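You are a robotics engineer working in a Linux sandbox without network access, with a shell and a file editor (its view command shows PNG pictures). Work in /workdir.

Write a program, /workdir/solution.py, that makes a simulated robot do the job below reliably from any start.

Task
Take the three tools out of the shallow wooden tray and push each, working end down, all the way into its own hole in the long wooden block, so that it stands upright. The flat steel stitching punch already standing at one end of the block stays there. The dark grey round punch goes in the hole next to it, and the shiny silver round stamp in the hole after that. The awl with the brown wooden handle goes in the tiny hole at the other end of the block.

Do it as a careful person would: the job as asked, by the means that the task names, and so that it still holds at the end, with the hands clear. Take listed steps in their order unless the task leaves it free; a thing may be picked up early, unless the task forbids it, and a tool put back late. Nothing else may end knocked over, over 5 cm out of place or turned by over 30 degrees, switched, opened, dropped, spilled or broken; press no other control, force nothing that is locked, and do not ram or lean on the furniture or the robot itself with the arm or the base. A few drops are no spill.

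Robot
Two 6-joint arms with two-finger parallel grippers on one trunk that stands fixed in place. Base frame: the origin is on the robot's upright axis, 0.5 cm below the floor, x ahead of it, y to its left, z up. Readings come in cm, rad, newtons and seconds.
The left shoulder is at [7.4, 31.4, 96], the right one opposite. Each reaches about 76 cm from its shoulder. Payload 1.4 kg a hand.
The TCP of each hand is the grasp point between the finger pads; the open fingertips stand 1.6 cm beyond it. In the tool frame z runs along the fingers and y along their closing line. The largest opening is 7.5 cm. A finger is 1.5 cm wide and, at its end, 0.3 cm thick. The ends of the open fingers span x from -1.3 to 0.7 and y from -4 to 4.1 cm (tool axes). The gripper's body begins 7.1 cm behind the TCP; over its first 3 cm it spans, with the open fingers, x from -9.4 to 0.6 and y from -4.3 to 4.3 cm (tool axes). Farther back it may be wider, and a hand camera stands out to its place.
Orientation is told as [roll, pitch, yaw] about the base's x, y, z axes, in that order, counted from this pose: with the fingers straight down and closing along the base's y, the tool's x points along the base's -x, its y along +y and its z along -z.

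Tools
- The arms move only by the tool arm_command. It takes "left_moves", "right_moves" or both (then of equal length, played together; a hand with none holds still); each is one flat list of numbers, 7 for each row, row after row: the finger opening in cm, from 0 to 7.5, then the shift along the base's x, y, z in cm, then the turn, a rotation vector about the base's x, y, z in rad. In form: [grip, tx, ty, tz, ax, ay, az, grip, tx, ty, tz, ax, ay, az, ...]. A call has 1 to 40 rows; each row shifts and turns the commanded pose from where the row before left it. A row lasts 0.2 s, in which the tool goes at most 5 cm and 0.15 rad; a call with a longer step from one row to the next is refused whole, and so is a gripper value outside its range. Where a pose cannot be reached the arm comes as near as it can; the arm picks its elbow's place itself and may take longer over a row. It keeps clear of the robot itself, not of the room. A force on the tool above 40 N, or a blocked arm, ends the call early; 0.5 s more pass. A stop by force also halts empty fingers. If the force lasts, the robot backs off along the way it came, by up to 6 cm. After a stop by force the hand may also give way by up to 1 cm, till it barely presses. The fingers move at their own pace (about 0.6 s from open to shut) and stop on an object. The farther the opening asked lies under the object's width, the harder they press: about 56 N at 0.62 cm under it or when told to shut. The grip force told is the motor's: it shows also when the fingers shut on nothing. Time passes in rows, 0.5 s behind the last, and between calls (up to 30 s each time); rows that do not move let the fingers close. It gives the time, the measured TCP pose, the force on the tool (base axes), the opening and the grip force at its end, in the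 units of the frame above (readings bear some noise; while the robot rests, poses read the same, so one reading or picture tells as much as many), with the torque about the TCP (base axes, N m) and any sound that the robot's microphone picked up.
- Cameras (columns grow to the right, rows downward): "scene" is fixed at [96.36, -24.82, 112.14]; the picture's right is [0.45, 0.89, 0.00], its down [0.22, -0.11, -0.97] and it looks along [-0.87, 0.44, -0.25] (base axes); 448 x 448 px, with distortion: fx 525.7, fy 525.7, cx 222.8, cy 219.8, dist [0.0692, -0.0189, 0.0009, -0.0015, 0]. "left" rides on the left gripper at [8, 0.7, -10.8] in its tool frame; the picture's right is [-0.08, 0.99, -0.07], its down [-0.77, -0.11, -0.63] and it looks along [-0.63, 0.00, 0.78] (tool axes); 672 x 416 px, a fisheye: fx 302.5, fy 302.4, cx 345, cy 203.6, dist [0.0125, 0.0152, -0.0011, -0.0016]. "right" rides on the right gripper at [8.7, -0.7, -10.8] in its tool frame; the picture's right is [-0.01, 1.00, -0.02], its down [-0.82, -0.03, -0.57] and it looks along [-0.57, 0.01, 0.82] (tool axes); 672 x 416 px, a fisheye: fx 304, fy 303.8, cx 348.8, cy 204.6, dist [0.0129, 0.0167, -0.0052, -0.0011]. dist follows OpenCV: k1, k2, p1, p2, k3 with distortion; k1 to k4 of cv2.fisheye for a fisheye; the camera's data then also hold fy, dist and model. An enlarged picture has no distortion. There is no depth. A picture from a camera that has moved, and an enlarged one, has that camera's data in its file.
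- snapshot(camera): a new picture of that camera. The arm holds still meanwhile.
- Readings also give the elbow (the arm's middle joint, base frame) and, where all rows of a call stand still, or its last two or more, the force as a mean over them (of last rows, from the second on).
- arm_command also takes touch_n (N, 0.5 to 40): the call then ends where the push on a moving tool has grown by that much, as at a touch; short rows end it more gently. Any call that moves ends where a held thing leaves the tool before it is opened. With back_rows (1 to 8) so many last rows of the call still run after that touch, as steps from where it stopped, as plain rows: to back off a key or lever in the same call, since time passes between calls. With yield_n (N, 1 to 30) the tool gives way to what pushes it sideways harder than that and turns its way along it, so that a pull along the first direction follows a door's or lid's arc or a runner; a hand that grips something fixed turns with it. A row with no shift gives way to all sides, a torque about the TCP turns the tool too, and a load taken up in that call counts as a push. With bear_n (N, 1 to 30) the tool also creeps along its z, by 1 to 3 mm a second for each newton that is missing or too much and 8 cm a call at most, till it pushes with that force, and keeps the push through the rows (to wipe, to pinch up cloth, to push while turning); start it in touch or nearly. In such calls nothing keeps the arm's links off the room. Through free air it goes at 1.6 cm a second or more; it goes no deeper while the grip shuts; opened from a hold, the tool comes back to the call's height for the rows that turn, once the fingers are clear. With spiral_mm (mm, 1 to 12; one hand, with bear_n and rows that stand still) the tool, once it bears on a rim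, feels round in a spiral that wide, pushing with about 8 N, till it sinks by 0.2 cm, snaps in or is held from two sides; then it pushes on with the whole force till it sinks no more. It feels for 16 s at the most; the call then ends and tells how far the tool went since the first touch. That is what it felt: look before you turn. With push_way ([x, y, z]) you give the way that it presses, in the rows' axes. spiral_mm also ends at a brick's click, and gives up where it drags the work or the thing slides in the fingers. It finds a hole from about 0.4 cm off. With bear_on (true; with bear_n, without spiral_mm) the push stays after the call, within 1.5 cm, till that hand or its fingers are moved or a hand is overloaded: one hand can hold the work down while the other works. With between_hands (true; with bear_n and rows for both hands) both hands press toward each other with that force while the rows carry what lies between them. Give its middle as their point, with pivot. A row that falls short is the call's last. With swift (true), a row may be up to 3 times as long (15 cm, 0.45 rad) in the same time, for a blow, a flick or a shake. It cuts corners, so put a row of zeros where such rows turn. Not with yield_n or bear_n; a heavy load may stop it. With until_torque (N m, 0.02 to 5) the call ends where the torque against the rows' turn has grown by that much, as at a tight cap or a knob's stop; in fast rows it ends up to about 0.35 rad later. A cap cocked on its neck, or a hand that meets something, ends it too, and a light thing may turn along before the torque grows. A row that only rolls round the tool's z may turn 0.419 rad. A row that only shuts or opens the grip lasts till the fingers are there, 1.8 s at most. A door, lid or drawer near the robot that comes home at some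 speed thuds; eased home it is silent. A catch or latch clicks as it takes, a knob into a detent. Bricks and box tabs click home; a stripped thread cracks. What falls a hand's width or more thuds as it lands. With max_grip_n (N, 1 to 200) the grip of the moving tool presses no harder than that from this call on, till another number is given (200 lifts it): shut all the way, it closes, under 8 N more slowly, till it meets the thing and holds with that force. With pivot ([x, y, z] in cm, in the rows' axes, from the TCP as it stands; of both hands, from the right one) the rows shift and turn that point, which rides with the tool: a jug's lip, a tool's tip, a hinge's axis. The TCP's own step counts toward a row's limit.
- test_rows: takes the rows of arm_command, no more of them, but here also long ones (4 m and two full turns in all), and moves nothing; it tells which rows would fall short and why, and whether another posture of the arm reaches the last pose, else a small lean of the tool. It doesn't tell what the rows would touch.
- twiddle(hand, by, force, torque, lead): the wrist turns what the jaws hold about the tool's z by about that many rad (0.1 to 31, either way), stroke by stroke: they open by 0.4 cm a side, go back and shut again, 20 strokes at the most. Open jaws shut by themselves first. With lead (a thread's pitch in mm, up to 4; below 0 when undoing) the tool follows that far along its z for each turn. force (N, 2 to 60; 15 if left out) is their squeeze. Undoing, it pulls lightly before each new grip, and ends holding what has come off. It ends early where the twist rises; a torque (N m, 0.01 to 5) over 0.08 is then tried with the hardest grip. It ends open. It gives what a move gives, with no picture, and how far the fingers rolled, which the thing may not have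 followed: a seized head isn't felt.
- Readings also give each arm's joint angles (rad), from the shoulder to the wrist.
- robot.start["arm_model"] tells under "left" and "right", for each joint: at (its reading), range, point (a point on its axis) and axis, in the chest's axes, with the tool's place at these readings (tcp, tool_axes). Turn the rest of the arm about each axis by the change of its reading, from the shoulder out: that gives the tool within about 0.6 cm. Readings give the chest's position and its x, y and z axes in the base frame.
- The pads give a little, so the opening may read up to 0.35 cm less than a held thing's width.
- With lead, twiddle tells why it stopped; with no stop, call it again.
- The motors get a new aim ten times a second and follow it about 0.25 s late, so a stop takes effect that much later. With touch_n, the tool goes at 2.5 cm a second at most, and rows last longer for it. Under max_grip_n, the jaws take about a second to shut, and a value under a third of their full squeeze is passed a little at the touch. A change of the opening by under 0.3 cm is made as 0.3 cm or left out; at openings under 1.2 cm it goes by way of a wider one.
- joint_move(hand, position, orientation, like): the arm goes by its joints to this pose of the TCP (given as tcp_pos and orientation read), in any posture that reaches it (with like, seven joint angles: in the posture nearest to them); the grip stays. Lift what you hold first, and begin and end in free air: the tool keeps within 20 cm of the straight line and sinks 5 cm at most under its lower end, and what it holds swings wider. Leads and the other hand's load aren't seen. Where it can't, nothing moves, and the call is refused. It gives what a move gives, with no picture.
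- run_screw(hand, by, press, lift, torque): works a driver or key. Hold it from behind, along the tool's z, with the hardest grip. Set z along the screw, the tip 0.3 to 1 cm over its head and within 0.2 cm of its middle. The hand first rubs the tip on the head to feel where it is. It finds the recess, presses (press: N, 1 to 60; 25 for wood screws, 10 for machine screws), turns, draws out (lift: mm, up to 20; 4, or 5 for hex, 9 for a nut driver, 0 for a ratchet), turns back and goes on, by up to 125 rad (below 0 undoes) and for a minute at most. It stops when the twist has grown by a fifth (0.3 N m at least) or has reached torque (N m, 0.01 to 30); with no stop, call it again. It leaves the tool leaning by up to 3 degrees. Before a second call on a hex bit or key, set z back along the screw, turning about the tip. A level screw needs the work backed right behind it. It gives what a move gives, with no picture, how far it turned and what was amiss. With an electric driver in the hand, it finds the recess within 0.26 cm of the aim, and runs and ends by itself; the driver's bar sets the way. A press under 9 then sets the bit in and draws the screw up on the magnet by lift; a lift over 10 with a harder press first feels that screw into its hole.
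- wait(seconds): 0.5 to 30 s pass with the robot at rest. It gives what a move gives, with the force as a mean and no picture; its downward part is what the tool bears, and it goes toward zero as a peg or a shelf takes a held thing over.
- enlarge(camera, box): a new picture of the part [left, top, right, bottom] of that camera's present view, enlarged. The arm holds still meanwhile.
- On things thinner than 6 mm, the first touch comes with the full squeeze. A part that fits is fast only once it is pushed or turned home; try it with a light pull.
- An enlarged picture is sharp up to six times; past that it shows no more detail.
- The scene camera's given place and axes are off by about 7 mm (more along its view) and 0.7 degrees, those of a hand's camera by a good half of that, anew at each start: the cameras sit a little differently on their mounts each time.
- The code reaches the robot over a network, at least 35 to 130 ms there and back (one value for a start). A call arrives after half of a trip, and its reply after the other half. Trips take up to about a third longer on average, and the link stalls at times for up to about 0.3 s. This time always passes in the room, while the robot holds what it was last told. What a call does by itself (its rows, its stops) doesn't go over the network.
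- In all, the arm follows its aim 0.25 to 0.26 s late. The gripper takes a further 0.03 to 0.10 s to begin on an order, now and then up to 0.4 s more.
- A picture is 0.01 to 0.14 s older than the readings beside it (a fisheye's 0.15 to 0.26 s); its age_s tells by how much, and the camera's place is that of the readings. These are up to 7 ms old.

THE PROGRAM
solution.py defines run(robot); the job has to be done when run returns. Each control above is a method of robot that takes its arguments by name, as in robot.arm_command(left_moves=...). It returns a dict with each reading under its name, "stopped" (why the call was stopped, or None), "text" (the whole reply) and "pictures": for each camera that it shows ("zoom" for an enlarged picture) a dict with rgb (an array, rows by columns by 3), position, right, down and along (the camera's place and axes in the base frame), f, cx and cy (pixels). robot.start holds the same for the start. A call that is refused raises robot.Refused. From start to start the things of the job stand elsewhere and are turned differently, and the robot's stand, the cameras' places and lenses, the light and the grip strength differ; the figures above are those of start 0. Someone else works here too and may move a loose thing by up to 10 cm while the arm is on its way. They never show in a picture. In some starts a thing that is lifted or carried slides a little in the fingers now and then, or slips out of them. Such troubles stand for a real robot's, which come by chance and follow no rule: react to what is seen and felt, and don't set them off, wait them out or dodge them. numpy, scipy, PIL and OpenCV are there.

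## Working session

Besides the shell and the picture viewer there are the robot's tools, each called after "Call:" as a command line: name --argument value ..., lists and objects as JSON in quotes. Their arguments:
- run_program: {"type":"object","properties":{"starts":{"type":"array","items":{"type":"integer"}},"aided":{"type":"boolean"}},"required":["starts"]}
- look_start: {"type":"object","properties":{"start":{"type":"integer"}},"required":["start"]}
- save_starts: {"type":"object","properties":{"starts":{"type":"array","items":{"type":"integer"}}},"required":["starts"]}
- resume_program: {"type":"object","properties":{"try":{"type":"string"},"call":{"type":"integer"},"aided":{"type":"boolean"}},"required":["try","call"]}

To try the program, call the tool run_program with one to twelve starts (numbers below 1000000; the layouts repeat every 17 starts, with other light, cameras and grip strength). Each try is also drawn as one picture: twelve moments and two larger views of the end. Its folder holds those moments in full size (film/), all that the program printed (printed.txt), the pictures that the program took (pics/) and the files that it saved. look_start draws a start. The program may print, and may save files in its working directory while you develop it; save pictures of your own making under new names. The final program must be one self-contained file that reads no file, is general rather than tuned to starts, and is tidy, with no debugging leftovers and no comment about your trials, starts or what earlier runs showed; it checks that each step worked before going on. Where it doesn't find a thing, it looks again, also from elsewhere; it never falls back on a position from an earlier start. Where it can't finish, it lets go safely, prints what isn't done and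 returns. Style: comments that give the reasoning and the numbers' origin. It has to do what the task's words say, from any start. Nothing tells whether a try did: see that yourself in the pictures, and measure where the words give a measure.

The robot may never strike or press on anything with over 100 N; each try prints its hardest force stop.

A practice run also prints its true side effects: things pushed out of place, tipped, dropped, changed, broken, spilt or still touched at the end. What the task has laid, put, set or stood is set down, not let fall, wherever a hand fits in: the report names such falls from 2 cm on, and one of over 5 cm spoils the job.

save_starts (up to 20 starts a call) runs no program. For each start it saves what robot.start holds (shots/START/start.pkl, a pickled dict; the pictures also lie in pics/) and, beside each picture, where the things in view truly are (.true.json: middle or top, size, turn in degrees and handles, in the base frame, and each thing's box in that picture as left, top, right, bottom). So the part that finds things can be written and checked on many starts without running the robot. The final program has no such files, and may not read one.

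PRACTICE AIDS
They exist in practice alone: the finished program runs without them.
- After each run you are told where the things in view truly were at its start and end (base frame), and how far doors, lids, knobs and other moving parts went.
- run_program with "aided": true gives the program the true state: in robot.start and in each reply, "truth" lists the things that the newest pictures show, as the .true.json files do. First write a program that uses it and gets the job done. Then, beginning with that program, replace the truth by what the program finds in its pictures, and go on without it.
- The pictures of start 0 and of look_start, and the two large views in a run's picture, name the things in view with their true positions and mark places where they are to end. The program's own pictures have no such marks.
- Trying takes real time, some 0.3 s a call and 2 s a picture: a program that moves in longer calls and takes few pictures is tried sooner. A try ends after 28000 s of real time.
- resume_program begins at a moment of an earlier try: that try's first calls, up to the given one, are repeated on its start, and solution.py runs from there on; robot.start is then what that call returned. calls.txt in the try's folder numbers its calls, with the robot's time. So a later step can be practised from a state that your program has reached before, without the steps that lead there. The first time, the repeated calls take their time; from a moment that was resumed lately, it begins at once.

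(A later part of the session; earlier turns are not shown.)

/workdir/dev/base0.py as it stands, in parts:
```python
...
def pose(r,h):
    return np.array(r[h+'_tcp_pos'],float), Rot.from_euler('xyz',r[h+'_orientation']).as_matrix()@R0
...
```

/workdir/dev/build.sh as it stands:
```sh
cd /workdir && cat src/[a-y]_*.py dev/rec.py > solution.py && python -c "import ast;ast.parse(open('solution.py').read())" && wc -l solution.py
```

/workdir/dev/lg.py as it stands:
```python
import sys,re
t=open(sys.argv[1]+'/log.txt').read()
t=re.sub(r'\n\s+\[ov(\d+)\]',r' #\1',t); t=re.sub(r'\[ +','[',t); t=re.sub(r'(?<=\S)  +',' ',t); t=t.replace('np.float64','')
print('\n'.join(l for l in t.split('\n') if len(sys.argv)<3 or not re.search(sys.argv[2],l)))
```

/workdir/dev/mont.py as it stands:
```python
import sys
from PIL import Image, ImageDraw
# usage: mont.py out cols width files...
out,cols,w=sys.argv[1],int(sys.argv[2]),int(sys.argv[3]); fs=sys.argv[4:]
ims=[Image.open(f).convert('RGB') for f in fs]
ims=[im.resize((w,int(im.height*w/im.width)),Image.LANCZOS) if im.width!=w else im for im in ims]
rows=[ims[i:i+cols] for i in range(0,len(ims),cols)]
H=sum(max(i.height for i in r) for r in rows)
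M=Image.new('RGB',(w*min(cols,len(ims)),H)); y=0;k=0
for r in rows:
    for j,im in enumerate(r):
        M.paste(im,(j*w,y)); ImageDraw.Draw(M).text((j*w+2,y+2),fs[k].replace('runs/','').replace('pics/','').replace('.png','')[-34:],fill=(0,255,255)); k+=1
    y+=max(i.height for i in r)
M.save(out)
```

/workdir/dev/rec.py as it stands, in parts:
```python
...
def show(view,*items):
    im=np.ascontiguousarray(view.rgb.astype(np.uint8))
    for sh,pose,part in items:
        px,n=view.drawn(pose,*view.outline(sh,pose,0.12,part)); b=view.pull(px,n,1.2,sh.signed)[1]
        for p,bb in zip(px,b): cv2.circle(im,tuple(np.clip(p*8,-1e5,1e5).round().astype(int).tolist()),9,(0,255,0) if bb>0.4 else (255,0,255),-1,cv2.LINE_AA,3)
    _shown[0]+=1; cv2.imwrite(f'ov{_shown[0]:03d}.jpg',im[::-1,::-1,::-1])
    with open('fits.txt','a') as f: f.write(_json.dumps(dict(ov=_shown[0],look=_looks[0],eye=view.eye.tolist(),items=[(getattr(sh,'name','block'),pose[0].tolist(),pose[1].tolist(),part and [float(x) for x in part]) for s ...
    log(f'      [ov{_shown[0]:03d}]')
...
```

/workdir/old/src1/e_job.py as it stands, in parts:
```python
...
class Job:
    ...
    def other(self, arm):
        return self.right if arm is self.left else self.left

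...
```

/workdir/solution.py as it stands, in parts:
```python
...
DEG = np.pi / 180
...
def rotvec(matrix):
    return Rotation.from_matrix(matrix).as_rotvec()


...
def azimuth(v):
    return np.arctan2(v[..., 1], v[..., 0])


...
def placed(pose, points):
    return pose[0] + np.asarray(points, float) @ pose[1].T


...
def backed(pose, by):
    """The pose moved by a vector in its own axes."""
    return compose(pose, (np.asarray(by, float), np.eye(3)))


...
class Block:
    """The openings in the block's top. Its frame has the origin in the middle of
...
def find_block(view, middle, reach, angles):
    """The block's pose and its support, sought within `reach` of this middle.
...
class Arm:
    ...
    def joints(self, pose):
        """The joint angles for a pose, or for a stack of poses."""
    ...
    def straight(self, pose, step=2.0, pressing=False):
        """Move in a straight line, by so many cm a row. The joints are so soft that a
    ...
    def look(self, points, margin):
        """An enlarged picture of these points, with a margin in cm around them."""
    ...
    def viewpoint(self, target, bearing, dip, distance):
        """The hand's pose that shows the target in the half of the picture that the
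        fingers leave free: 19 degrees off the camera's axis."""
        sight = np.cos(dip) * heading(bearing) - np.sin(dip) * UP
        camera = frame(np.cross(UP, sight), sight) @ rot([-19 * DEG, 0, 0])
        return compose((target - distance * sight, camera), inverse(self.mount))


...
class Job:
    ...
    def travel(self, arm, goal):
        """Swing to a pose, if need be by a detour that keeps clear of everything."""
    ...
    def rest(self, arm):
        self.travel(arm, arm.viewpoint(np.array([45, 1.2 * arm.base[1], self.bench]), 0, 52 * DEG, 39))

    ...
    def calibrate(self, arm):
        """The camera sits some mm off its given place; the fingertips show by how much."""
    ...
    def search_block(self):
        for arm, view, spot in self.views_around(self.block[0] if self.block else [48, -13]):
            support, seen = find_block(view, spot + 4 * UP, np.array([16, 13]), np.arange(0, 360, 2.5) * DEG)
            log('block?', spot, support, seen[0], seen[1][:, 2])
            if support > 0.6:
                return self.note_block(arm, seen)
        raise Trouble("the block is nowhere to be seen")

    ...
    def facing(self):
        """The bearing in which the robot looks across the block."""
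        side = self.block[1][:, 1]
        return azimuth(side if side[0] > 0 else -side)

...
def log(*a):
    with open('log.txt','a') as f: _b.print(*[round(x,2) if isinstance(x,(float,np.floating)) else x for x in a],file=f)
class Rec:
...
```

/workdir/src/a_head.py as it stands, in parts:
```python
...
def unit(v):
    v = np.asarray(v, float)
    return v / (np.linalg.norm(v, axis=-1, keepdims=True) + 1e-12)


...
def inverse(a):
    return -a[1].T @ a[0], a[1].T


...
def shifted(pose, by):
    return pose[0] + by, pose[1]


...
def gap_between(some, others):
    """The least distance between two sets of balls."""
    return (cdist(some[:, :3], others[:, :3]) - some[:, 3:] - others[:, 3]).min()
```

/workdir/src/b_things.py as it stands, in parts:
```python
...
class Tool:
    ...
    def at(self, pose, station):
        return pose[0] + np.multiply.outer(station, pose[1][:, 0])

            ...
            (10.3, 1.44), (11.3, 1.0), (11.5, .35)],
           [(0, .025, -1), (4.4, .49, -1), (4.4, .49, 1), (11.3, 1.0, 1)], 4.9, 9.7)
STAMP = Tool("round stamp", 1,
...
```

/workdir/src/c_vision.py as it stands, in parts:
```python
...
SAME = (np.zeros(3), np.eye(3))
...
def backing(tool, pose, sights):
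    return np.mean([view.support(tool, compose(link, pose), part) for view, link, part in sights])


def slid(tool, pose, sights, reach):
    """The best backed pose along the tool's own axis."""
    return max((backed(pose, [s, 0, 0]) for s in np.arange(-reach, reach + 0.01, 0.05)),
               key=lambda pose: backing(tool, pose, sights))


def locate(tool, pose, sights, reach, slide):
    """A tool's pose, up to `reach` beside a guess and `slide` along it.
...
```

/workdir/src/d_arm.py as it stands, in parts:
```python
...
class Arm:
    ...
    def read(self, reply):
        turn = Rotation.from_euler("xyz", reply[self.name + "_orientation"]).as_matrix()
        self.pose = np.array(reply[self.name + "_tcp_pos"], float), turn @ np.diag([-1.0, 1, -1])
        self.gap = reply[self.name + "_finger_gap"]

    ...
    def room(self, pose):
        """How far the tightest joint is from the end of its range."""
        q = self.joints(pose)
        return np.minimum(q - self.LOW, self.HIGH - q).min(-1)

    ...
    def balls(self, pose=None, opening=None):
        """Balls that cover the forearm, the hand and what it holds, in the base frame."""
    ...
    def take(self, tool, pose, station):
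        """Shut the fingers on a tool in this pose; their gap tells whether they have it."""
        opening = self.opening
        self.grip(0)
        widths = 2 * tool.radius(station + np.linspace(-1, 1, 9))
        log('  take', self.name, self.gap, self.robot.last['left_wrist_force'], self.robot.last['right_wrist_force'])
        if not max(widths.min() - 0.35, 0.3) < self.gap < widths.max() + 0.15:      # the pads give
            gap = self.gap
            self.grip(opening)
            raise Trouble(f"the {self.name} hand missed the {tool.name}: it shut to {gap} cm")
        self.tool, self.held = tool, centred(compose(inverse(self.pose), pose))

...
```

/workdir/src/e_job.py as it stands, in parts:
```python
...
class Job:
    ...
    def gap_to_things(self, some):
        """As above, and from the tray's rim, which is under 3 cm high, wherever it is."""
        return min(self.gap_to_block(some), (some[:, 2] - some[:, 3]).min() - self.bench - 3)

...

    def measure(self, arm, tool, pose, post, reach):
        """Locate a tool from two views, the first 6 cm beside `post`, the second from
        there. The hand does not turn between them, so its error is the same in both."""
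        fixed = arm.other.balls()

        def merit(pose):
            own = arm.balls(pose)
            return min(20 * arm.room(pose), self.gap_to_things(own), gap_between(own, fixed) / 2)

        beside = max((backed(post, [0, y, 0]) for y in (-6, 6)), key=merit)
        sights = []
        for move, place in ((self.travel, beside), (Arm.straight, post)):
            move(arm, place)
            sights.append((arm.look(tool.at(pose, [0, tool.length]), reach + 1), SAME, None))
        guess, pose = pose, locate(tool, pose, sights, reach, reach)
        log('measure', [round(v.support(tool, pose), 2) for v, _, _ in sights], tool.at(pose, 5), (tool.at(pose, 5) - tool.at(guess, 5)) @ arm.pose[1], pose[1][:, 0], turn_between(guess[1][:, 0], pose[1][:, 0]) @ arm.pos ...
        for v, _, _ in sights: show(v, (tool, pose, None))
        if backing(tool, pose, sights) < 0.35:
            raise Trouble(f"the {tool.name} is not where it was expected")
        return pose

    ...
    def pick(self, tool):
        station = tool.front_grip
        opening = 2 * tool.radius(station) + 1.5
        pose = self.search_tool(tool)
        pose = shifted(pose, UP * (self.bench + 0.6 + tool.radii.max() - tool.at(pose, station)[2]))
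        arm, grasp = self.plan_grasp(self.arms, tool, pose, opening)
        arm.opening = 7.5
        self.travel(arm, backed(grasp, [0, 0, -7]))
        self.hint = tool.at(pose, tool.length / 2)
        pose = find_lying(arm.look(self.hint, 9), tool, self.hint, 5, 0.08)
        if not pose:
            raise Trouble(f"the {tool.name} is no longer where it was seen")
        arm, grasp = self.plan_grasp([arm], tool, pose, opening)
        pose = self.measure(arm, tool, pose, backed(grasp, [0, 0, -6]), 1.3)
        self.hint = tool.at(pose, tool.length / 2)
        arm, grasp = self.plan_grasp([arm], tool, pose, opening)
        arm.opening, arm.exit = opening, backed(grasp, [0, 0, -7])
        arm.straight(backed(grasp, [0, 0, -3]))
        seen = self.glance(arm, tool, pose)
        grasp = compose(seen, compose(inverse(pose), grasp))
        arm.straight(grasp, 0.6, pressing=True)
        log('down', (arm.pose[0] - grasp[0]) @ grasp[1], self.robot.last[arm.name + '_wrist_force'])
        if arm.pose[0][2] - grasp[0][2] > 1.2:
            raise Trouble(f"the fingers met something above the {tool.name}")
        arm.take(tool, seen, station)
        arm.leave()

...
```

```bash
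cd /workdir && for s in 0 2 4; do python dev/lg.py runs/010_start$s 'travel|  block|steer|calib'; echo; done; python dev/mont.py dev/m.png 4 440 runs/010_start0/ov0{20,21,22}.jpg runs/010_start2/ov00{1,2,3}.jpg runs/010_start4/ov0{20,21}.jpg
```

```text
block? [48. -13. 80.] 0.98 [46.68 -1.82 84.01] [0.02 0.03 1. ]
===== awl 10.8 [47.03 -1.3 84.49] 80.49
    colour awl 0.71 0.66 1.31 [39.94 18.41 81.64] [0.65 -0.76 0.03]
  grasp left (1, 25, 0) 0.9
    colour awl 0.67 0.56 1.21 [39.84 19.22 83.67] [0.62 -0.78 -0.08]
  grasp left (1, 25, 0) 0.92
measure [0.52, 0.43] [40.24 18.79 81.52] [-0.29 0.03 2.57] [0.62 -0.78 0.09] [0.19 -9.77 0.27] #001 #002
  grasp left (1, 25, 0) 0.93
glance 0.51 [-0.05 -0.07 0.01] [0.04 -0.01 0.12] #003
down [0.01 -0.16 -0.76] [1.6, 2.9, 7.5]
  take left 1.38 [-2.2, 0.9, 6.2] [-2.9, -3.9, -2.4]
  insertion (0, 0) 0.69
  handover [39.42 16.81 92.61] [0.22 -0.84 0.5 ] 0.69 1.66 6 [-0.21 0.09 1.95 0.61 -0.75 0.9 ] [0.62 0.38 1.91 -0.24 0.48 1.01]
measure [0.65, 0.53] [41.19 14.57 93.97] [-0.02 -0.16 2.34] [0.27 -0.84 0.46] [-1.83 2.15 1.28] #004 #005
glance 0.49 [0.18 0.2 0.24] [-0.35 0.02 0.25] #006 #007
  take right 2.69 [-0.2, 0.3, -2.2] [-1.4, -2.3, 0.6]
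  insertion (0, 0) 0.68
  observer (50, 30, 40)
sight [0.01 0.77 3.91] [-0.01 -0.01 1. ] [0.73, 0.82] moved [-0.17 0.65 0.3 ] TRUE c-h [-0.7 0. 3.85] tilt 1 #008 #009
sight [0.27 -0.11 1.3 ] [-0.01 -0.01 1. ] [0.58, 0.76] moved [0.03 -0.06 -0.04] TRUE c-h [0.1 0.2 1.25] tilt 0 #010 #011
sight [0.02 -0.03 0.34] [-0. -0.01 1. ] [0.61, 0.75] moved [-0.03 0.16 -0.05] TRUE c-h [0. 0. 0.25] tilt 0 #012 #013
sight [0.02 -0.04 -1.06] [-0. 0. 1.] [0.65, 0.72] moved [0.02 -0.11 0.02] TRUE c-h [0. 0. -1.05] tilt 1 #014 #015
sight [-0.01 -0.02 -3.27] [0. -0.01 1. ] [0.69, 0.7] moved [-0.04 0.32 0.03] TRUE c-h [0.1 0. -3.25] tilt 0 #016 #017
sight [0.17 -0.02 -3.13] [-0.1 -0.04 0.99] [0.67, 0.69] moved [0.18 -0.01 0.14] TRUE c-h [0.2 -0.4 -3.25] tilt 6 #018 #019
===== round stamp 78.4 [46.74 -1.17 84.4 ] 80.4
    colour round stamp 0.73 1.67 1.35 [40.06 21.25 81.11] [-0.99 0.11 -0.05]
  grasp left (-1, 0, 0) 0.63
    colour round stamp 0.91 1.67 1.45 [39.95 21.78 81.51] [-0.99 0.1 -0.02]
  grasp left (-1, 0, 0) 0.64
measure [0.6, 0.64] [40.36 21.64 80.61] [-0.17 -0.09 0.9 ] [-0.99 0.1 -0.01] [-0. 0.68 0.21] #020 #021
  grasp left (-1, 5, 0) 0.53
glance 0.7 [-0.25 0.31 -0.02] [0.03 0.01 -0.34] #022
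down [-0.26 -0.06 -1.26] [6.7, -2.2, 10.0]
TROUBLE the fingers met something above the round stamp


block? [48. -13. 80.] 0.99 [49.11 -23.13 85.26] [-0. -0.03 1. ]
===== awl 8.2 [49.11 -23.62 85.51] 81.51
    colour awl 0.81 0.68 1.37 [44.76 1.4 82.6 ] [0.23 -0.97 -0.04]
  grasp left (1, 25, 0) 0.86
    colour awl 0.77 0.8 1.41 [45.39 1.22 82.86] [0.19 -0.98 0.01]
  grasp left (1, 25, 0) 0.85
measure [0.49, 0.55] [45.53 0.79 81.79] [-0.64 0.04 1.47] [0.19 -0.98 0.03] [-0.03 -1.15 -0.07] #001 #002
  grasp left (1, 25, 0) 0.86
glance 0.58 [-0.42 -0.22 0.16] [0.04 -0.01 0.08] #003
down [-0.23 0.18 -0.63] [-7.5, 6.8, 4.5]
  take left 1.5 [-2.3, 2.6, 1.7] [-2.9, -2.6, -3.0]
TROUBLE the left hand missed the awl: it shut to 1.5 cm


block? [48. -13. 80.] 0.99 [51.94 -1.2 83.55] [0.04 0. 1. ]
===== awl 9.9 [52.63 -1.15 84.2 ] 80.2
    colour awl 0.7 0.71 1.2 [49.35 20.2 81.47] [0.39 -0.92 0.01]
  grasp left (1, 25, 0) 0.86
    colour awl 0.84 0.78 1.48 [48.58 20.91 81.93] [0.32 -0.95 0.04]
  grasp left (1, 25, 0) 0.85
measure [0.5, 0.76] [48.41 21.31 81.62] [-0.16 -0.03 0.39] [0.32 -0.95 0.05] [0. -0.86 0.02] #001 #002
  grasp left (1, 25, 0) 0.86
glance 0.77 [-0.14 -0.32 0.05] [0.07 -0. 0.18] #003
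down [0.08 -0.11 0.14] [-0.8, 0.9, 1.2]
  take left 1.22 [0.7, 0.5, 1.9] [-2.7, -2.5, -1.8]
  insertion (0, 0) 0.64
  handover [47.36 22.81 92.33] [0.22 -0.84 0.5 ] 0.49 1.38 6 [-0.02 0.4 1.59 0.8 -0.86 1.13] [0.62 0.74 1.35 -0.03 0.48 1.02]
measure [0.48, 0.5] [49.42 20.04 94.25] [-0.48 0.07 1.7 ] [0.17 -0.85 0.5 ] [0.25 -3.4 -0.18] #004 #005
glance 0.49 [-0.06 -0.08 -0.08] [0.22 -0.01 -0.15] #006 #007
  take right 2.58 [3.1, 0.5, 0.6] [-5.0, -3.8, -0.2]
  insertion (0, 0) 0.64
  observer (50, 30, 40)
sight [-0.85 0.69 4.32] [0.17 -0.03 0.98] [0.73, 0.83] moved [-1.77 1.14 0.85] TRUE c-h [-0.5 0.1 4.25] tilt 10 #008 #009
sight [-0.18 0.04 1.43] [0.01 -0.01 1. ] [0.6, 0.77] moved [-0.02 -0.05 -0.04] TRUE c-h [0. -0.1 1.35] tilt 1 #010 #011
sight [0.04 0.02 0.69] [-0. -0. 1.] [0.62, 0.76] moved [-0.01 0.05 0.05] TRUE c-h [-0.1 0.1 0.65] tilt 0 #012 #013
sight [0.12 -0.08 -0.86] [-0.01 0.01 1. ] [0.66, 0.75] moved [-0.02 0.01 0.01] TRUE c-h [0. 0.1 -0.95] tilt 1 #014 #015
sight [0.01 -0.12 -3.15] [0.01 -0.02 1. ] [0.71, 0.77] moved [-0.2 0.56 0. ] TRUE c-h [0.2 0.1 -3.25] tilt 1 #016 #017
sight [0.04 -0.1 -3.14] [0.01 -0.02 1. ] [0.67, 0.68] moved [0.03 0.02 0. ] TRUE c-h [0.2 0.1 -3.25] tilt 1 #018 #019
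===== round stamp 72.4 [51.85 -1.5 83.77] 79.77
    colour round stamp 0.74 1.1 1.02 [47.33 24.58 81.32] [-0.94 -0.34 0.01]
    colour round stamp 0.74 1.92 0.48 [45.27 30.41 81.13] [0.95 0.31 -0.06]
    colour round stamp 0.7 1.66 1.11 [47.75 24.62 80.86] [-0.96 -0.27 -0.02]
  grasp left (-1, -5, 0) 0.59
    colour round stamp 0.63 1.77 1.2 [46.63 24.24 80.77] [-0.96 -0.29 -0.01]
  grasp left (-1, -5, 0) 0.63
measure [0.77, 0.56] [47.51 24.61 78.86] [-0.55 0.09 1.96] [-0.95 -0.31 -0.06] [-0.08 -3.02 -1.11] #020 #021
  grasp left (-1, 0, 0) 0.52
glance 0.62 [-0.45 0.09 -0.03] [0. -0. -0.03] #022
down [0.18 -0.08 -1.85] [-0.6, -0.7, 8.4]
TROUBLE the fingers met something above the round stamp
```

View /workdir/dev/m.png

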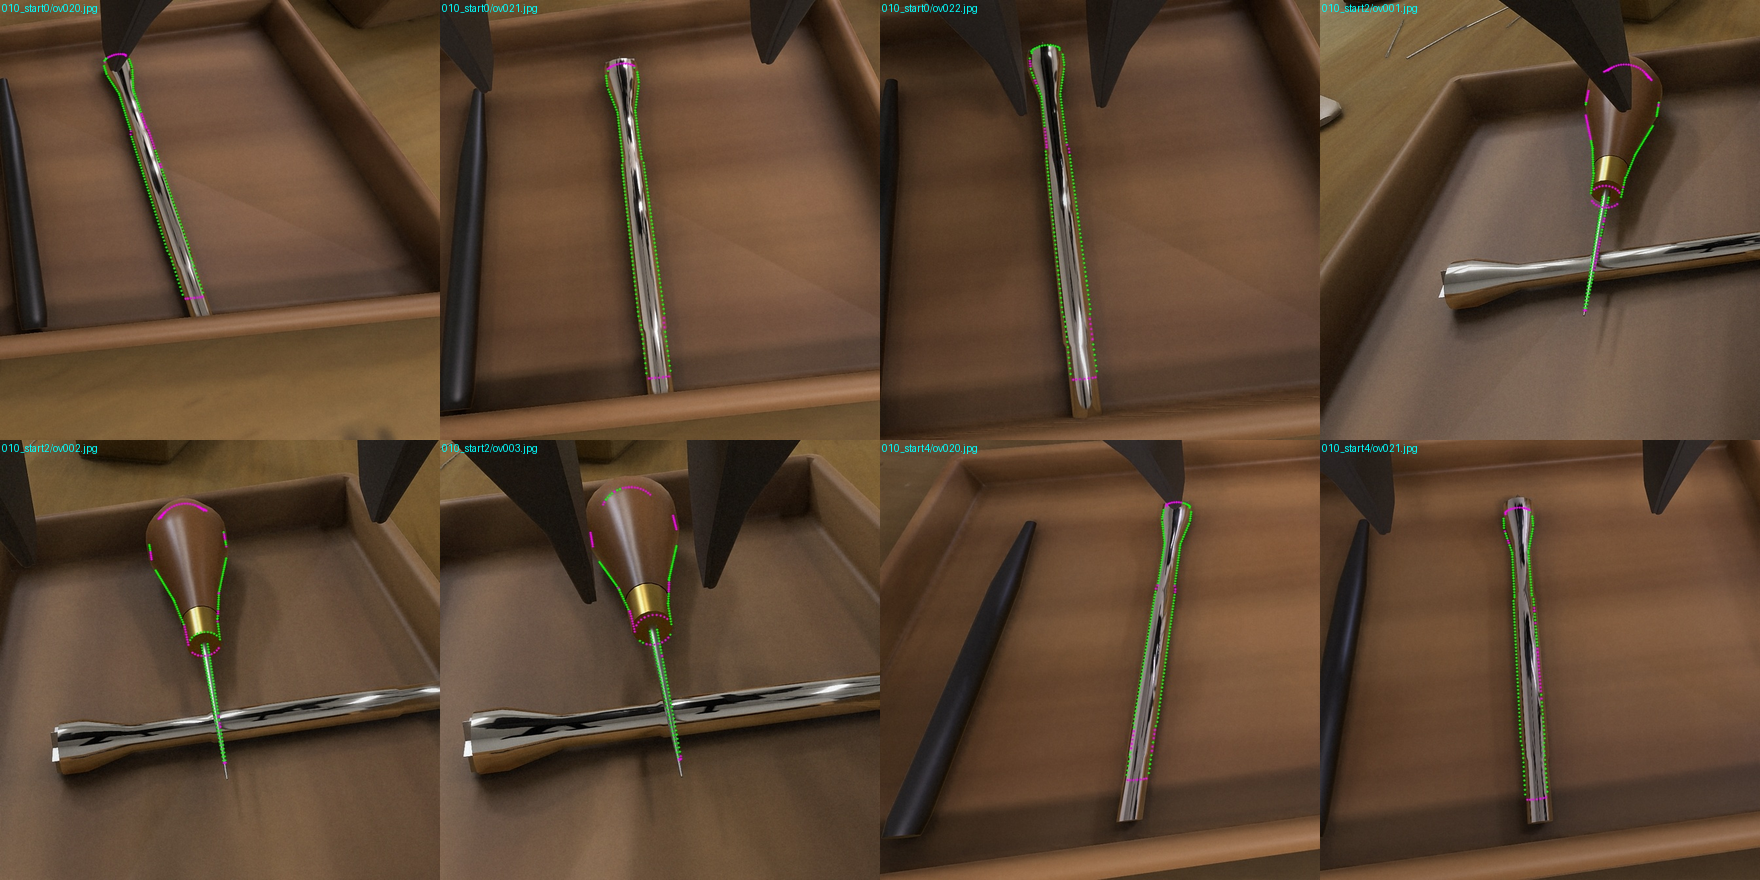

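```bash
cd /workdir && cat > dev/e6.py <<'EOF'
def run(robot):
    J=Job(Rec(robot))
    for a in J.arms: J.rest(a); J.calibrate(a)
    J.search_block()
    A=J.right
    A.opening=7.5
    J.travel(A,A.viewpoint(J.block[0],J.facing(),55*DEG,26))
    ref=J.block; P0=A.pose
    for ax,steps in ((1,[-4,-3,-1,1,3,2.5,2,1,-1,-3,-2.5,-2,0]),(0,[-3,-2,0,2,1.5,1,-1,-2,0]),(2,[-4,-3,-1,1,0.5,0,-2,-3,0])):
        for k in steps:
            A.straight(backed(P0,k*np.eye(3)[ax]))
            v=A.look(placed(ref,Block.PLACES),2.5)
            s,ref=find_block(v,ref[0],4,azimuth(ref[1][:,0])+np.arange(-8,9,2)*DEG)
            log(ax,k,s,((ref[0]-J.block[0])@P0[1]).round(2),(rotvec(ref[1]@J.block[1].T)@P0[1]/DEG).round(2),(A.joints(A.pose)/DEG).round(1),J.robot.last['right_wrist_force'])
EOF
sh dev/build.sh; cat dev/e6.py >> solution.py
```

```text
1171 solution.py
```

Call:
run_program --starts '[2,4]' --aided true

```text
start 2: the program ran to its end; ended at 46 s after 69 calls; force stops 0; side effects: none; picture: runs/011_start2/film.png
truly, at the start (base frame, cm): round hole punch middle [42.2, 10.5, 82.0], turned -77.0 degrees; round hole punch hole top [49.2, -21.6, 81.7], turned -105.0 degrees; star stamp middle [43.5, 4.5, 82.0], turned -77.0 degrees; star stamp hole top [48.0, -26.2, 81.7], turned -105.0 degrees; scratch awl middle [45.3, 1.0, 82.7], turned -179.0 degrees; awl hole top [46.7, -30.9, 81.7], turned -105.0 degrees; stitching punch middle [50.5, -17.0, 87.2], turned -115.0 degrees; tool block middle [48.6, -23.9, 82.9], turned -105.0 degrees; finished work tray middle [44.7, 4.6, 82.2], turned -77.0 degrees; spare harness needle middle [57.2, -16.4, 80.9], turned -95.0 degrees; spare harness needle middle [59.1, -15.9, 80.9], turned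 -115.0 degrees; broken needle point middle [60.9, -12.1, 80.9], turned -105.0 degrees; punching pad middle [66.4, 43.7, 84.5], turned -91.0 degrees; granite slab middle [66.4, 43.7, 82.5], turned -88.0 degrees; waxed thread middle [63.1, -27.9, 81.0]; spare harness needle middle [64.0, -12.8, 80.9], turned -64.0 degrees
truly, at the end (base frame, cm): round hole punch middle [42.2, 10.5, 82.0], turned -77.0 degrees; round hole punch hole top [49.2, -21.6, 81.7], turned -105.0 degrees; star stamp middle [43.5, 4.5, 82.0], turned -77.0 degrees; star stamp hole top [48.0, -26.2, 81.7], turned -105.0 degrees; scratch awl middle [45.3, 1.0, 82.7], turned -179.0 degrees; awl hole top [46.7, -30.9, 81.7], turned -105.0 degrees; stitching punch middle [50.5, -17.0, 87.2], turned -115.0 degrees; tool block middle [48.6, -23.9, 82.9], turned -105.0 degrees; spare harness needle middle [57.2, -16.4, 80.9], turned -95.0 degrees; spare harness needle middle [59.1, -15.9, 80.9], turned -115.0 degrees; waxed thread middle [63.1, -27.9, 81.0]; broken needle point middle [60.9, -12.1, 80.9], turned -105.0 degrees; car key fob unlock button middle [67.2, -21.7, 82.5], slid to -0.0 (shut 0.0, open 0.1); car key fob lock button middle [68.0, -22.8, 82.5], slid to -0.0 (shut 0.0, open 0.1); spare harness needle middle [64.0, -12.8, 80.9], turned -64.0 degrees; leather key fob holder middle [68.9, -21.4, 82.0], turned -146.0 degrees
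truly, parts that move: clamp jaw slides from 0 (shut) to 8 (open) mm: 0 at the start, 0 to 0 on the way, 0 at the end; thread burner button slides from 0 (shut) to 2 (open) mm: -0 at the start, -0 to -0 on the way, -0 at the end; car key fob unlock button slides from 0 (shut) to 1 (open) mm: -0 at the start, -0 to -0 on the way, -0 at the end; car key fob lock button slides from 0 (shut) to 1 (open) mm: -0 at the start, -0 to -0 on the way, -0 at the end

start 4: the program ran to its end; ended at 46 s after 69 calls; force stops 0; side effects: none; picture: runs/011_start4/film.png
truly, at the start (base frame, cm): round hole punch middle [44.3, 30.4, 80.6], turned -74.0 degrees; round hole punch hole top [51.5, 0.9, 80.3], turned -83.0 degrees; star stamp middle [45.9, 24.3, 80.6], turned -74.0 degrees; star stamp hole top [52.0, -3.9, 80.3], turned -83.0 degrees; scratch awl middle [48.1, 20.8, 81.3], turned 107.0 degrees; awl hole top [52.6, -8.7, 80.3], turned -83.0 degrees; stitching punch middle [50.9, 5.6, 85.8], turned 101.0 degrees; tool block middle [51.7, -1.5, 81.5], turned -83.0 degrees; finished work tray middle [47.0, 24.5, 80.8], turned -74.0 degrees; spare harness needle middle [60.4, -16.4, 79.5], turned -77.0 degrees; spare harness needle middle [61.7, -13.8, 79.5], turned -60.0 degrees; clamp screw middle [68.3, 8.2, 88.0], turned to 0.0 degrees (shut 0.0, open 720.0)
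truly, at the end (base frame, cm): round hole punch middle [44.3, 30.4, 80.6], turned -74.0 degrees; round hole punch hole top [51.5, 0.9, 80.3], turned -83.0 degrees; star stamp middle [45.9, 24.3, 80.6], turned -74.0 degrees; star stamp hole top [52.0, -3.9, 80.3], turned -83.0 degrees; scratch awl middle [48.1, 20.8, 81.3], turned 107.0 degrees; awl hole top [52.6, -8.7, 80.3], turned -83.0 degrees; stitching punch middle [50.9, 5.6, 85.8], turned 101.0 degrees; tool block middle [51.7, -1.5, 81.5], turned -83.0 degrees; clamp screw middle [68.3, 8.2, 88.0], turned to 0.0 degrees (shut 0.0, open 720.0); spare harness needle middle [61.7, -13.8, 79.5], turned -60.0 degrees; broken needle middle [65.9, -4.4, 79.5], turned -65.0 degrees; spare harness needle middle [60.4, -16.4, 79.5], turned -77.0 degrees; spare harness needle middle [62.9, -14.7, 79.5], turned -60.0 degrees; opened needle packet middle [68.0, 0.4, 79.6], its own corners [[63.9, 3.2, 79.5], [65.6, -3.8, 79.5], [72.0, -2.3, 79.5], [70.4, 4.7, 79.5]], 100% lying open; clamp jaw middle [67.5, 16.0, 88.1], slid to 0.0 (shut 0.0, open 0.8); broken needle point middle [68.9, -11.9, 79.5], turned -79.0 degrees
truly, parts that move: clamp screw turns from 0 (shut) to 720 (open) degrees: 0 at the start, 0 to 0 on the way, 0 at the end; clamp jaw slides from 0 (shut) to 8 (open) mm: 0 at the start, 0 to 0 on the way, 0 at the end
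```

```bash
cd /workdir && python dev/lg.py runs/011_start2 'travel'; python dev/lg.py runs/011_start4 'travel' | head -17
```

```text
calibrate 0.82 [-0.34 0.3 -0.37]
calibrate 0.8 [-0.51 -0.18 0.68]
block? [48. -13. 80.] 0.99 [49.12 -23.12 85.3 ] [0. -0.03 1. ]
1 -4 0.99 [-0.16 -0.33 0.22] [-0.89 -1.5 0.15] [5.4 18. 79.1 66.8 -9.7 28.2] [6.1, 0.8, 2.1]
1 -3 0.99 [-0.13 -0.03 0.36] [-0.83 -1.48 -0.33] [6.6 19.4 77.7 67.2 -10.1 29.2] [-6.7, -1.9, -4.4]
1 -1 0.99 [0.01 -0.02 0.34] [-0.88 -1.39 0.01] [9.2 22.2 74. 68.3 -10.6 31.5] [-6.3, -1.5, -3.1]
1 1 0.99 [0.1 0.09 0.28] [-1.06 -1.62 0.07] [11.5 24.8 70.3 69.9 -11.3 34.1] [-7.4, -1.9, -2.8]
1 3 0.99 [0.14 0.07 0.38] [-1.14 -1.43 0.07] [14. 29.1 63.9 73. -12.3 36.8] [-6.9, -3.0, -3.3]
1 2.5 0.99 [0.11 -0.22 0.32] [-1.05 -1.32 0.29] [13.6 28.7 64.9 72.4 -12.4 35.9] [9.8, 3.5, 4.1]
1 2 0.99 [0.1 -0.01 0.41] [-1.43 -1.25 0.39] [12.8 26.5 67.7 71.2 -11.9 35.6] [9.2, 4.0, 4.0]
1 1 0.99 [-0.14 -0.12 0.32] [-1.21 -1.71 0.26] [11.4 24.7 70.2 70.2 -11.6 34.3] [0.3, 1.5, 0.4]
1 -1 0.99 [-0.12 -0.16 0.26] [-1.01 -1.67 0.25] [9.1 22. 74. 68.8 -10.8 31.6] [5.5, 0.6, 2.8]
1 -3 0.99 [-0.17 -0.27 0.26] [-0.95 -1.61 0.16] [6.5 19.4 77.6 67.3 -10.1 29.1] [5.3, 1.3, 2.1]
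1 -2.5 0.99 [-0.13 -0.01 0.25] [-0.97 -1.7 -0.06] [7.1 19.3 77.6 67. -10.3 29.7] [-6.6, -1.0, -3.0]
1 -2 0.99 [-0.1 -0.02 0.29] [-0.78 -1.29 -0.07] [8.1 21.3 75.3 68.1 -10.5 30.6] [-6.6, -1.9, -3.0]
1 0 0.99 [-0.05 -0.09 0.34] [-0.73 -1.53 -0.14] [10.7 24.1 71.5 69.4 -11.4 33. ] [3.0, -0.5, 1.5]
0 -3 0.99 [-0.04 -0.22 0.42] [-0.95 -1.48 0.2 ] [8.3 30.6 59.8 74.1 -10.6 30.8] [-7.8, -1.2, -5.0]
0 -2 0.99 [-0.01 0.12 0.25] [-1.11 -1.9 -0.19] [9. 28.7 63.7 73. -10.9 31.4] [10.6, 0.8, 3.9]
0 0 0.99 [0.1 -0.01 0.39] [-1.01 -1.51 0.04] [10.5 23.4 71.7 69.5 -11. 32.7] [8.3, 1.1, 3.8]
0 2 0.99 [0.01 0.05 0.19] [-1.13 -1.65 -0. ] [12. 19.2 78.8 67.1 -11.8 34.5] [6.6, 0.9, 2.0]
0 1.5 0.99 [-0.06 -0.16 0.31] [-1.05 -1.43 0.24] [11.7 20.2 76.9 67.5 -11.7 34.3] [-5.2, -0.9, -2.5]
0 1 0.99 [-0.03 -0.14 0.29] [-0.96 -1.36 0.25] [11.4 22. 74.8 68.3 -11.6 34. ] [-4.3, -0.7, -2.1]
0 -1 0.99 [-0.06 -0.21 0.34] [-0.95 -1.48 0.22] [9.7 26.2 67.4 71.2 -11.4 32.4] [-7.5, -1.4, -3.7]
0 -2 0.99 [-0.01 -0.23 0.39] [-0.99 -1.47 0.23] [8.8 28.2 63.7 72.6 -10.4 31.1] [-5.7, -1.0, -2.8]
0 0 0.99 [-0.09 0.04 0.19] [-1.11 -1.82 0.09] [10.3 24. 71.2 69.8 -10.6 32.6] [5.5, 1.2, 2.1]
2 -4 0.99 [0.03 -0.01 0.21] [-0.96 -1.37 0.03] [11.9 23.7 62.9 78.9 -11.8 34.5] [1.3, -0.2, -3.1]
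2 -3 0.99 [-0.1 -0.02 0.31] [-1.11 -1.46 0.11] [11.6 23.1 65.5 76.2 -11.6 33.8] [9.0, 2.3, 4.4]
2 -1 1.0 [-0.09 -0.14 0.37] [-0.89 -1.25 0.28] [10.7 23.2 70.3 71.6 -11.6 33.1] [0.2, 0.7, 1.2]
2 1 0.99 [0.1 -0.18 0.49] [-1.01 -1.32 0.26] [10.1 24.2 73.9 67.2 -11.2 32.8] [3.0, 2.4, 2.8]
2 0.5 0.99 [-0.22 0.11 0.05] [-1.26 -1.82 0.16] [10.4 24.1 72.7 68.5 -11.2 32.9] [-4.7, -1.4, -3.9]
2 0 0.99 [-0.01 0.02 0.24] [-0.99 -1.37 0.2 ] [10.4 23.7 71.8 69.5 -11.1 32.9] [5.6, 1.8, -0.1]
2 -2 0.99 [-0.04 0.02 0.23] [-1.07 -1.56 0.09] [11. 22.9 68.6 73.3 -11.4 33.6] [1.2, -0.3, -1.8]
2 -3 0.99 [-0.04 0.06 0.24] [-1.06 -1.51 0.03] [11.2 22.9 65.9 76.2 -11.3 33.7] [-6.0, -2.3, -3.9]
2 0 0.99 [-0.03 -0.19 0.49] [-0.98 -1.21 0.27] [10.4 23.5 71.6 69.8 -11.2 33.1] [1.5, 0.3, 2.0]

calibrate 0.77 [-0.01 -0.28 -0.57]
calibrate 0.85 [0.4 0.31 -0.3 ]
block? [48. -13. 80.] 0.99 [51.93 -1.28 83.59] [0.03 0. 1. ]
1 -4 1.0 [0.74 -0.3 0.22] [0.18 -0.37 0.52] [30.6 46.5 42.7 76.5 -7. 23.5] [10.6, 7.5, 3.3]
1 -3 1.0 [0.65 0.23 0.13] [-0.03 -0.47 0.33] [31.4 48. 38.8 78.5 -7.2 24.3] [-9.5, -6.8, -4.0]
1 -1 1.0 [0.82 0.12 0.22] [0.2 -0.49 0.46] [33.9 53. 30.2 82.4 -7.6 26.6] [1.3, -1.2, 1.3]
1 1 1.0 [0.85 0.33 0.24] [0.14 -0.34 0.41] [36. 58.6 20.2 87.4 -8.2 28.5] [-5.7, -3.6, -0.6]
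1 3 1.0 [0.72 0.13 0.29] [0.18 -0.27 0.45] [37.9 60.5 17.6 88.5 -8.6 30.4] [-2.9, -1.9, -0.8]
1 2.5 1.0 [0.63 -0.21 0.32] [0.3 -0.29 0.67] [37.6 60.4 17.7 88.5 -8.6 30.3] [-1.9, -0.3, 0.3]
1 2 1.0 [0.6 -0.29 0.29] [0.31 -0.36 0.67] [36.6 59.7 18.3 88.1 -8.6 29.7] [-1.1, -0.8, -0.4]
1 1 1.0 [0.86 -0.35 0.45] [0.39 0.25 0.55] [35.8 59.5 20.5 87.6 -8.6 28.8] [5.5, 3.6, 0.7]
1 -1 1.0 [0.67 -0.29 0.13] [0.13 -0.3 0.64] [33.7 55.9 23.3 86.5 -7.7 26.8] [4.2, 3.7, 0.9]
1 -3 1.0 [0.59 -0.24 0.3 ] [0.07 -0.42 0.59] [31.6 48. 39.7 77.8 -7.3 24.3] [8.9, 5.7, 3.7]
1 -2.5 1.0 [0.52 0.15 0.11] [-0.04 -0.62 0.39] [32. 48.8 37.3 79. -7.5 24.7] [-4.9, -4.3, -1.5]
1 -2 1.0 [0.93 0.03 0.4 ] [0.18 0.02 0.3 ] [32.7 50.3 35.6 79.9 -7.4 25.4] [-9.4, -7.9, -5.2]
1 0 1.0 [1.11 0.06 0.23] [0.3 -0.01 0.29] [34.8 57. 23. 86.1 -7.5 27.4] [-5.2, -4.5, -2.0]
0 -3 1.0 [0.63 -0.4 0.42] [0.41 -0.1 0.8 ] [33.4 59.9 18.4 87.7 -8. 26.5] [-6.0, -2.0, -1.2]
```

```bash
cd /workdir && python - <<'EOF'
p='src/e_job.py'; s=open(p).read()
a=s.index('    def measure('); b=s.index('        guess, pose = pose, locate(tool, pose, sights, reach, reach)')
s=s[:a]+'''    def measure(self, arm, tool, pose, post, reach):
        """Locate a tool from two views 7 cm apart, on either side of `post` if there is
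        room. The hand does not turn between them, and comes to both from the same
        side, for the joints have half a centimetre of play."""
        fixed = arm.other.balls()

        def merit(pose):
            own = arm.balls(pose)
            return min(2.5, 25 * arm.room(pose), self.gap_to_things(own), gap_between(own, fixed) - 1)

        rows = [[backed(post, [0, side * (middle + y), 0]) for y in (4.7, 3.5, -3.5)]
                for middle in (0, 1, 2, 3.5, 5) for side in (-1, 1)]
        run_up, *places = max(rows, key=lambda row: min(map(merit, row)))
        log('  posts', [placed(inverse(post), p[0])[1].round(1) for p in places], [round(merit(p), 1) for p in places])
        self.travel(arm, run_up)
        sights = []
        for place in places:
            arm.straight(place)
            sights.append((arm.look(tool.at(pose, [0, tool.length]), reach + 1), SAME, None))
'''+s[b:]
s=s.replace('''        for v, _, _ in sights: show(v, (tool, pose, None))
''','''        for v, _, _ in sights: show(v, (tool, pose, None))
        sized(tool, pose, sights)
''')
s=s.replace("if arm.pose[0][2] - grasp[0][2] > 1.2:","if arm.pose[0][2] - grasp[0][2] > 1.5:")
open(p,'w').write(s)
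p='src/d_arm.py'; s=open(p).read()
s=s.replace("np.linspace(-1, 1, 9)","np.linspace(-1, 2, 9)")
open(p,'w').write(s)
p='src/b_things.py'; s=open(p).read()
s=s.replace("4.9, 9.7)","4.7, 9.7)")
open(p,'w').write(s)
open('dev/rec.py','a').write('''def sized(tool,pose,sights):
    ds=np.arange(-1.6,1.61,0.2); S=[]
    for sg in sights:
        way=unit(tool.at(pose,5)-sg[0].eye)
        S.append([backing(tool,slid(tool,shifted(pose,d*way),[sg],0.6),[sg]) for d in ds])
    S=np.array(S); log('    sized',ds[S.argmax(1)],S.max(1),ds[S.sum(0).argmax()])
''')
EOF
sh dev/build.sh
```

```text
1183 solution.py
```

Call:
run_program --starts '[0,2,4]' --aided true

```text
start 0: the program ran to its end; ended at 243 s after 176 calls; force stops 0; side effects: none; picture: runs/012_start0/film.png
truly, at the start (base frame, cm): round hole punch middle [40.2, 27.8, 81.5], turned -96.0 degrees; round hole punch hole top [46.7, 1.3, 81.3], turned -91.0 degrees; star stamp middle [39.7, 22.1, 81.5], turned -96.0 degrees; star stamp hole top [46.6, -3.5, 81.3], turned -91.0 degrees; scratch awl middle [39.9, 19.5, 82.2], turned 128.0 degrees; awl hole top [46.5, -8.3, 81.3], turned -91.0 degrees; stitching punch middle [46.8, 6.1, 86.8], turned -99.0 degrees; tool block middle [46.6, -1.1, 82.5], turned -91.0 degrees; finished work tray middle [40.5, 22.8, 81.7], turned -96.0 degrees; clamp screw middle [62.7, 8.4, 89.0], turned to 0.0 degrees (shut 0.0, open 720.0); opened needle packet middle [62.6, 0.6, 80.6], its own corners [[58.5, 3.2, 80.5], [60.3, -3.7, 80.5], [66.7, -2.1, 80.5], [64.9, 4.9, 80.5]], 100% lying open; clamp jaw middle [61.8, 16.1, 89.1], slid to 0.0 (shut 0.0, open 0.8); bone folder middle [67.4, -6.6, 80.8], turned -18.0 degrees
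truly, at the end (base frame, cm): round hole punch middle [46.5, 1.3, 86.3], turned 27.0 degrees; round hole punch hole top [46.7, 1.3, 81.3], turned -91.0 degrees; star stamp middle [46.6, -3.4, 86.5], turned 23.0 degrees; star stamp hole top [46.6, -3.5, 81.3], turned -91.0 degrees; scratch awl middle [46.1, -8.7, 87.0], turned 97.0 degrees; awl hole top [46.5, -8.3, 81.3], turned -91.0 degrees; stitching punch middle [46.8, 6.1, 86.8], turned -99.0 degrees; finished work tray middle [40.6, 23.1, 81.7], turned -96.0 degrees; clamp jaw middle [61.8, 16.1, 89.1], slid to 0.0 (shut 0.0, open 0.8); punching pad middle [64.7, 44.1, 83.6], turned -86.0 degrees; granite slab middle [64.7, 44.1, 81.9], turned -83.0 degrees; spare harness needle middle [60.2, -17.6, 80.5], turned -63.0 degrees; thread burner middle [65.4, -45.8, 81.3], turned -72.0 degrees; thread burner button middle [65.8, -47.1, 82.2], slid to -0.0 (shut 0.0, open 0.2); waxed thread middle [68.3, -34.3, 80.7]; clamp screw middle [62.7, 8.4, 89.0], turned to 0.0 degrees (shut 0.0, open 720.0)
truly, parts that move: clamp screw turns from 0 (shut) to 720 (open) degrees: 0 at the start, 0 to 0 on the way, 0 at the end; clamp jaw slides from 0 (shut) to 8 (open) mm: 0 at the start, 0 to 0 on the way, 0 at the end; thread burner button slides from 0 (shut) to 2 (open) mm: -0 at the start, -0 to -0 on the way, -0 at the end; red key loop rivet slides from 0 (shut) to 2 (open) mm: 0 at the start, 0 to 0 on the way, 0 at the end; red key loop ring turns from -140 (shut) to 140 (open) degrees: -0 at the start, -0 to -0 on the way, -0 at the end

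start 2: the program ran to its end; ended at 28 s after 20 calls; force stops 0; side effects: awl is still touched; picture: runs/012_start2/film.png
truly, at the start (base frame, cm): round hole punch middle [42.2, 10.5, 82.0], turned -77.0 degrees; round hole punch hole top [49.2, -21.6, 81.7], turned -105.0 degrees; star stamp middle [43.5, 4.5, 82.0], turned -77.0 degrees; star stamp hole top [48.0, -26.2, 81.7], turned -105.0 degrees; scratch awl middle [45.3, 1.0, 82.7], turned -179.0 degrees; awl hole top [46.7, -30.9, 81.7], turned -105.0 degrees; stitching punch middle [50.5, -17.0, 87.2], turned -115.0 degrees; tool block middle [48.6, -23.9, 82.9], turned -105.0 degrees; finished work tray middle [44.7, 4.6, 82.2], turned -77.0 degrees; spare harness needle middle [57.2, -16.4, 80.9], turned -95.0 degrees; spare harness needle middle [59.1, -15.9, 80.9], turned -115.0 degrees; broken needle point middle [60.9, -12.1, 80.9], turned -105.0 degrees; punching pad middle [66.4, 43.7, 84.5], turned -91.0 degrees; granite slab middle [66.4, 43.7, 82.5], turned -88.0 degrees; waxed thread middle [63.1, -27.9, 81.0]; spare harness needle middle [64.0, -12.8, 80.9], turned -64.0 degrees
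truly, at the end (base frame, cm): round hole punch middle [42.2, 10.5, 82.0], turned -77.0 degrees; round hole punch hole top [49.2, -21.6, 81.7], turned -105.0 degrees; star stamp middle [43.5, 4.4, 82.0], turned -77.0 degrees; star stamp hole top [48.0, -26.2, 81.7], turned -105.0 degrees; scratch awl middle [44.5, 0.5, 82.7], turned -170.0 degrees; awl hole top [46.7, -30.9, 81.7], turned -105.0 degrees; stitching punch middle [50.5, -17.0, 87.2], turned -115.0 degrees; finished work tray middle [44.7, 4.6, 82.2], turned -77.0 degrees; opened needle packet middle [63.8, 0.9, 81.0], its own corners [[59.9, 3.9, 80.9], [61.1, -3.2, 80.9], [67.6, -2.1, 80.9], [66.5, 5.0, 80.9]], 100% lying open; clamp screw middle [64.6, 8.7, 89.4], turned to 0.0 degrees (shut 0.0, open 720.0); broken needle point middle [60.9, -12.1, 80.9], turned -105.0 degrees; spare harness needle middle [57.2, -16.4, 80.9], turned -95.0 degrees; spare harness needle middle [59.1, -15.9, 80.9], turned -115.0 degrees; clamp jaw middle [64.4, 16.5, 89.5], slid to 0.0 (shut 0.0, open 0.8); bone folder middle [68.0, -6.7, 81.2], turned -23.0 degrees; spare harness needle middle [64.0, -12.8, 80.9], turned -64.0 degrees
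truly, parts that move: clamp jaw slides from 0 (shut) to 8 (open) mm: 0 at the start, 0 to 0 on the way, 0 at the end; thread burner button slides from 0 (shut) to 2 (open) mm: -0 at the start, -0 to -0 on the way, -0 at the end; car key fob unlock button slides from 0 (shut) to 1 (open) mm: -0 at the start, -0 to -0 on the way, -0 at the end; clamp screw turns from 0 (shut) to 720 (open) degrees: 0 at the start, 0 to 0 on the way, 0 at the end
the left hand missed the awl: it shut to 0.0 cm

start 4: the program ran to its end; ended at 227 s after 182 calls; force stops 0; side effects: none; picture: runs/012_start4/film.png
truly, at the start (base frame, cm): round hole punch middle [44.3, 30.4, 80.6], turned -74.0 degrees; round hole punch hole top [51.5, 0.9, 80.3], turned -83.0 degrees; star stamp middle [45.9, 24.3, 80.6], turned -74.0 degrees; star stamp hole top [52.0, -3.9, 80.3], turned -83.0 degrees; scratch awl middle [48.1, 20.8, 81.3], turned 107.0 degrees; awl hole top [52.6, -8.7, 80.3], turned -83.0 degrees; stitching punch middle [50.9, 5.6, 85.8], turned 101.0 degrees; tool block middle [51.7, -1.5, 81.5], turned -83.0 degrees; finished work tray middle [47.0, 24.5, 80.8], turned -74.0 degrees; spare harness needle middle [60.4, -16.4, 79.5], turned -77.0 degrees; spare harness needle middle [61.7, -13.8, 79.5], turned -60.0 degrees; clamp screw middle [68.3, 8.2, 88.0], turned to 0.0 degrees (shut 0.0, open 720.0)
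truly, at the end (base frame, cm): round hole punch middle [51.4, 1.0, 85.3], turned 36.0 degrees; round hole punch hole top [51.5, 0.9, 80.3], turned -83.0 degrees; star stamp middle [52.1, -3.7, 85.5], turned 39.0 degrees; star stamp hole top [52.0, -3.9, 80.3], turned -83.0 degrees; scratch awl middle [53.0, -8.5, 86.0], turned 97.0 degrees; awl hole top [52.6, -8.7, 80.3], turned -83.0 degrees; stitching punch middle [50.9, 5.6, 85.8], turned 101.0 degrees; finished work tray middle [47.0, 24.5, 80.8], turned -74.0 degrees; spare harness needle middle [60.4, -16.4, 79.5], turned -77.0 degrees; punching pad middle [69.0, 45.1, 82.7], turned -82.0 degrees; clamp jaw middle [67.5, 16.0, 88.1], slid to 0.0 (shut 0.0, open 0.8); spare harness needle middle [61.7, -13.8, 79.5], turned -60.0 degrees; granite slab middle [69.0, 45.1, 80.9], turned -79.0 degrees; spare harness needle middle [62.9, -14.7, 79.5], turned -60.0 degrees; tool block middle [51.7, -1.5, 81.5], turned -83.0 degrees
truly, parts that move: clamp screw turns from 0 (shut) to 720 (open) degrees: 0 at the start, 0 to 0 on the way, 0 at the end; clamp jaw slides from 0 (shut) to 8 (open) mm: 0 at the start, 0 to 0 on the way, 0 at the end; red key loop rivet slides from 0 (shut) to 2 (open) mm: -0 at the start, -0 to -0 on the way, -0 at the end
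```

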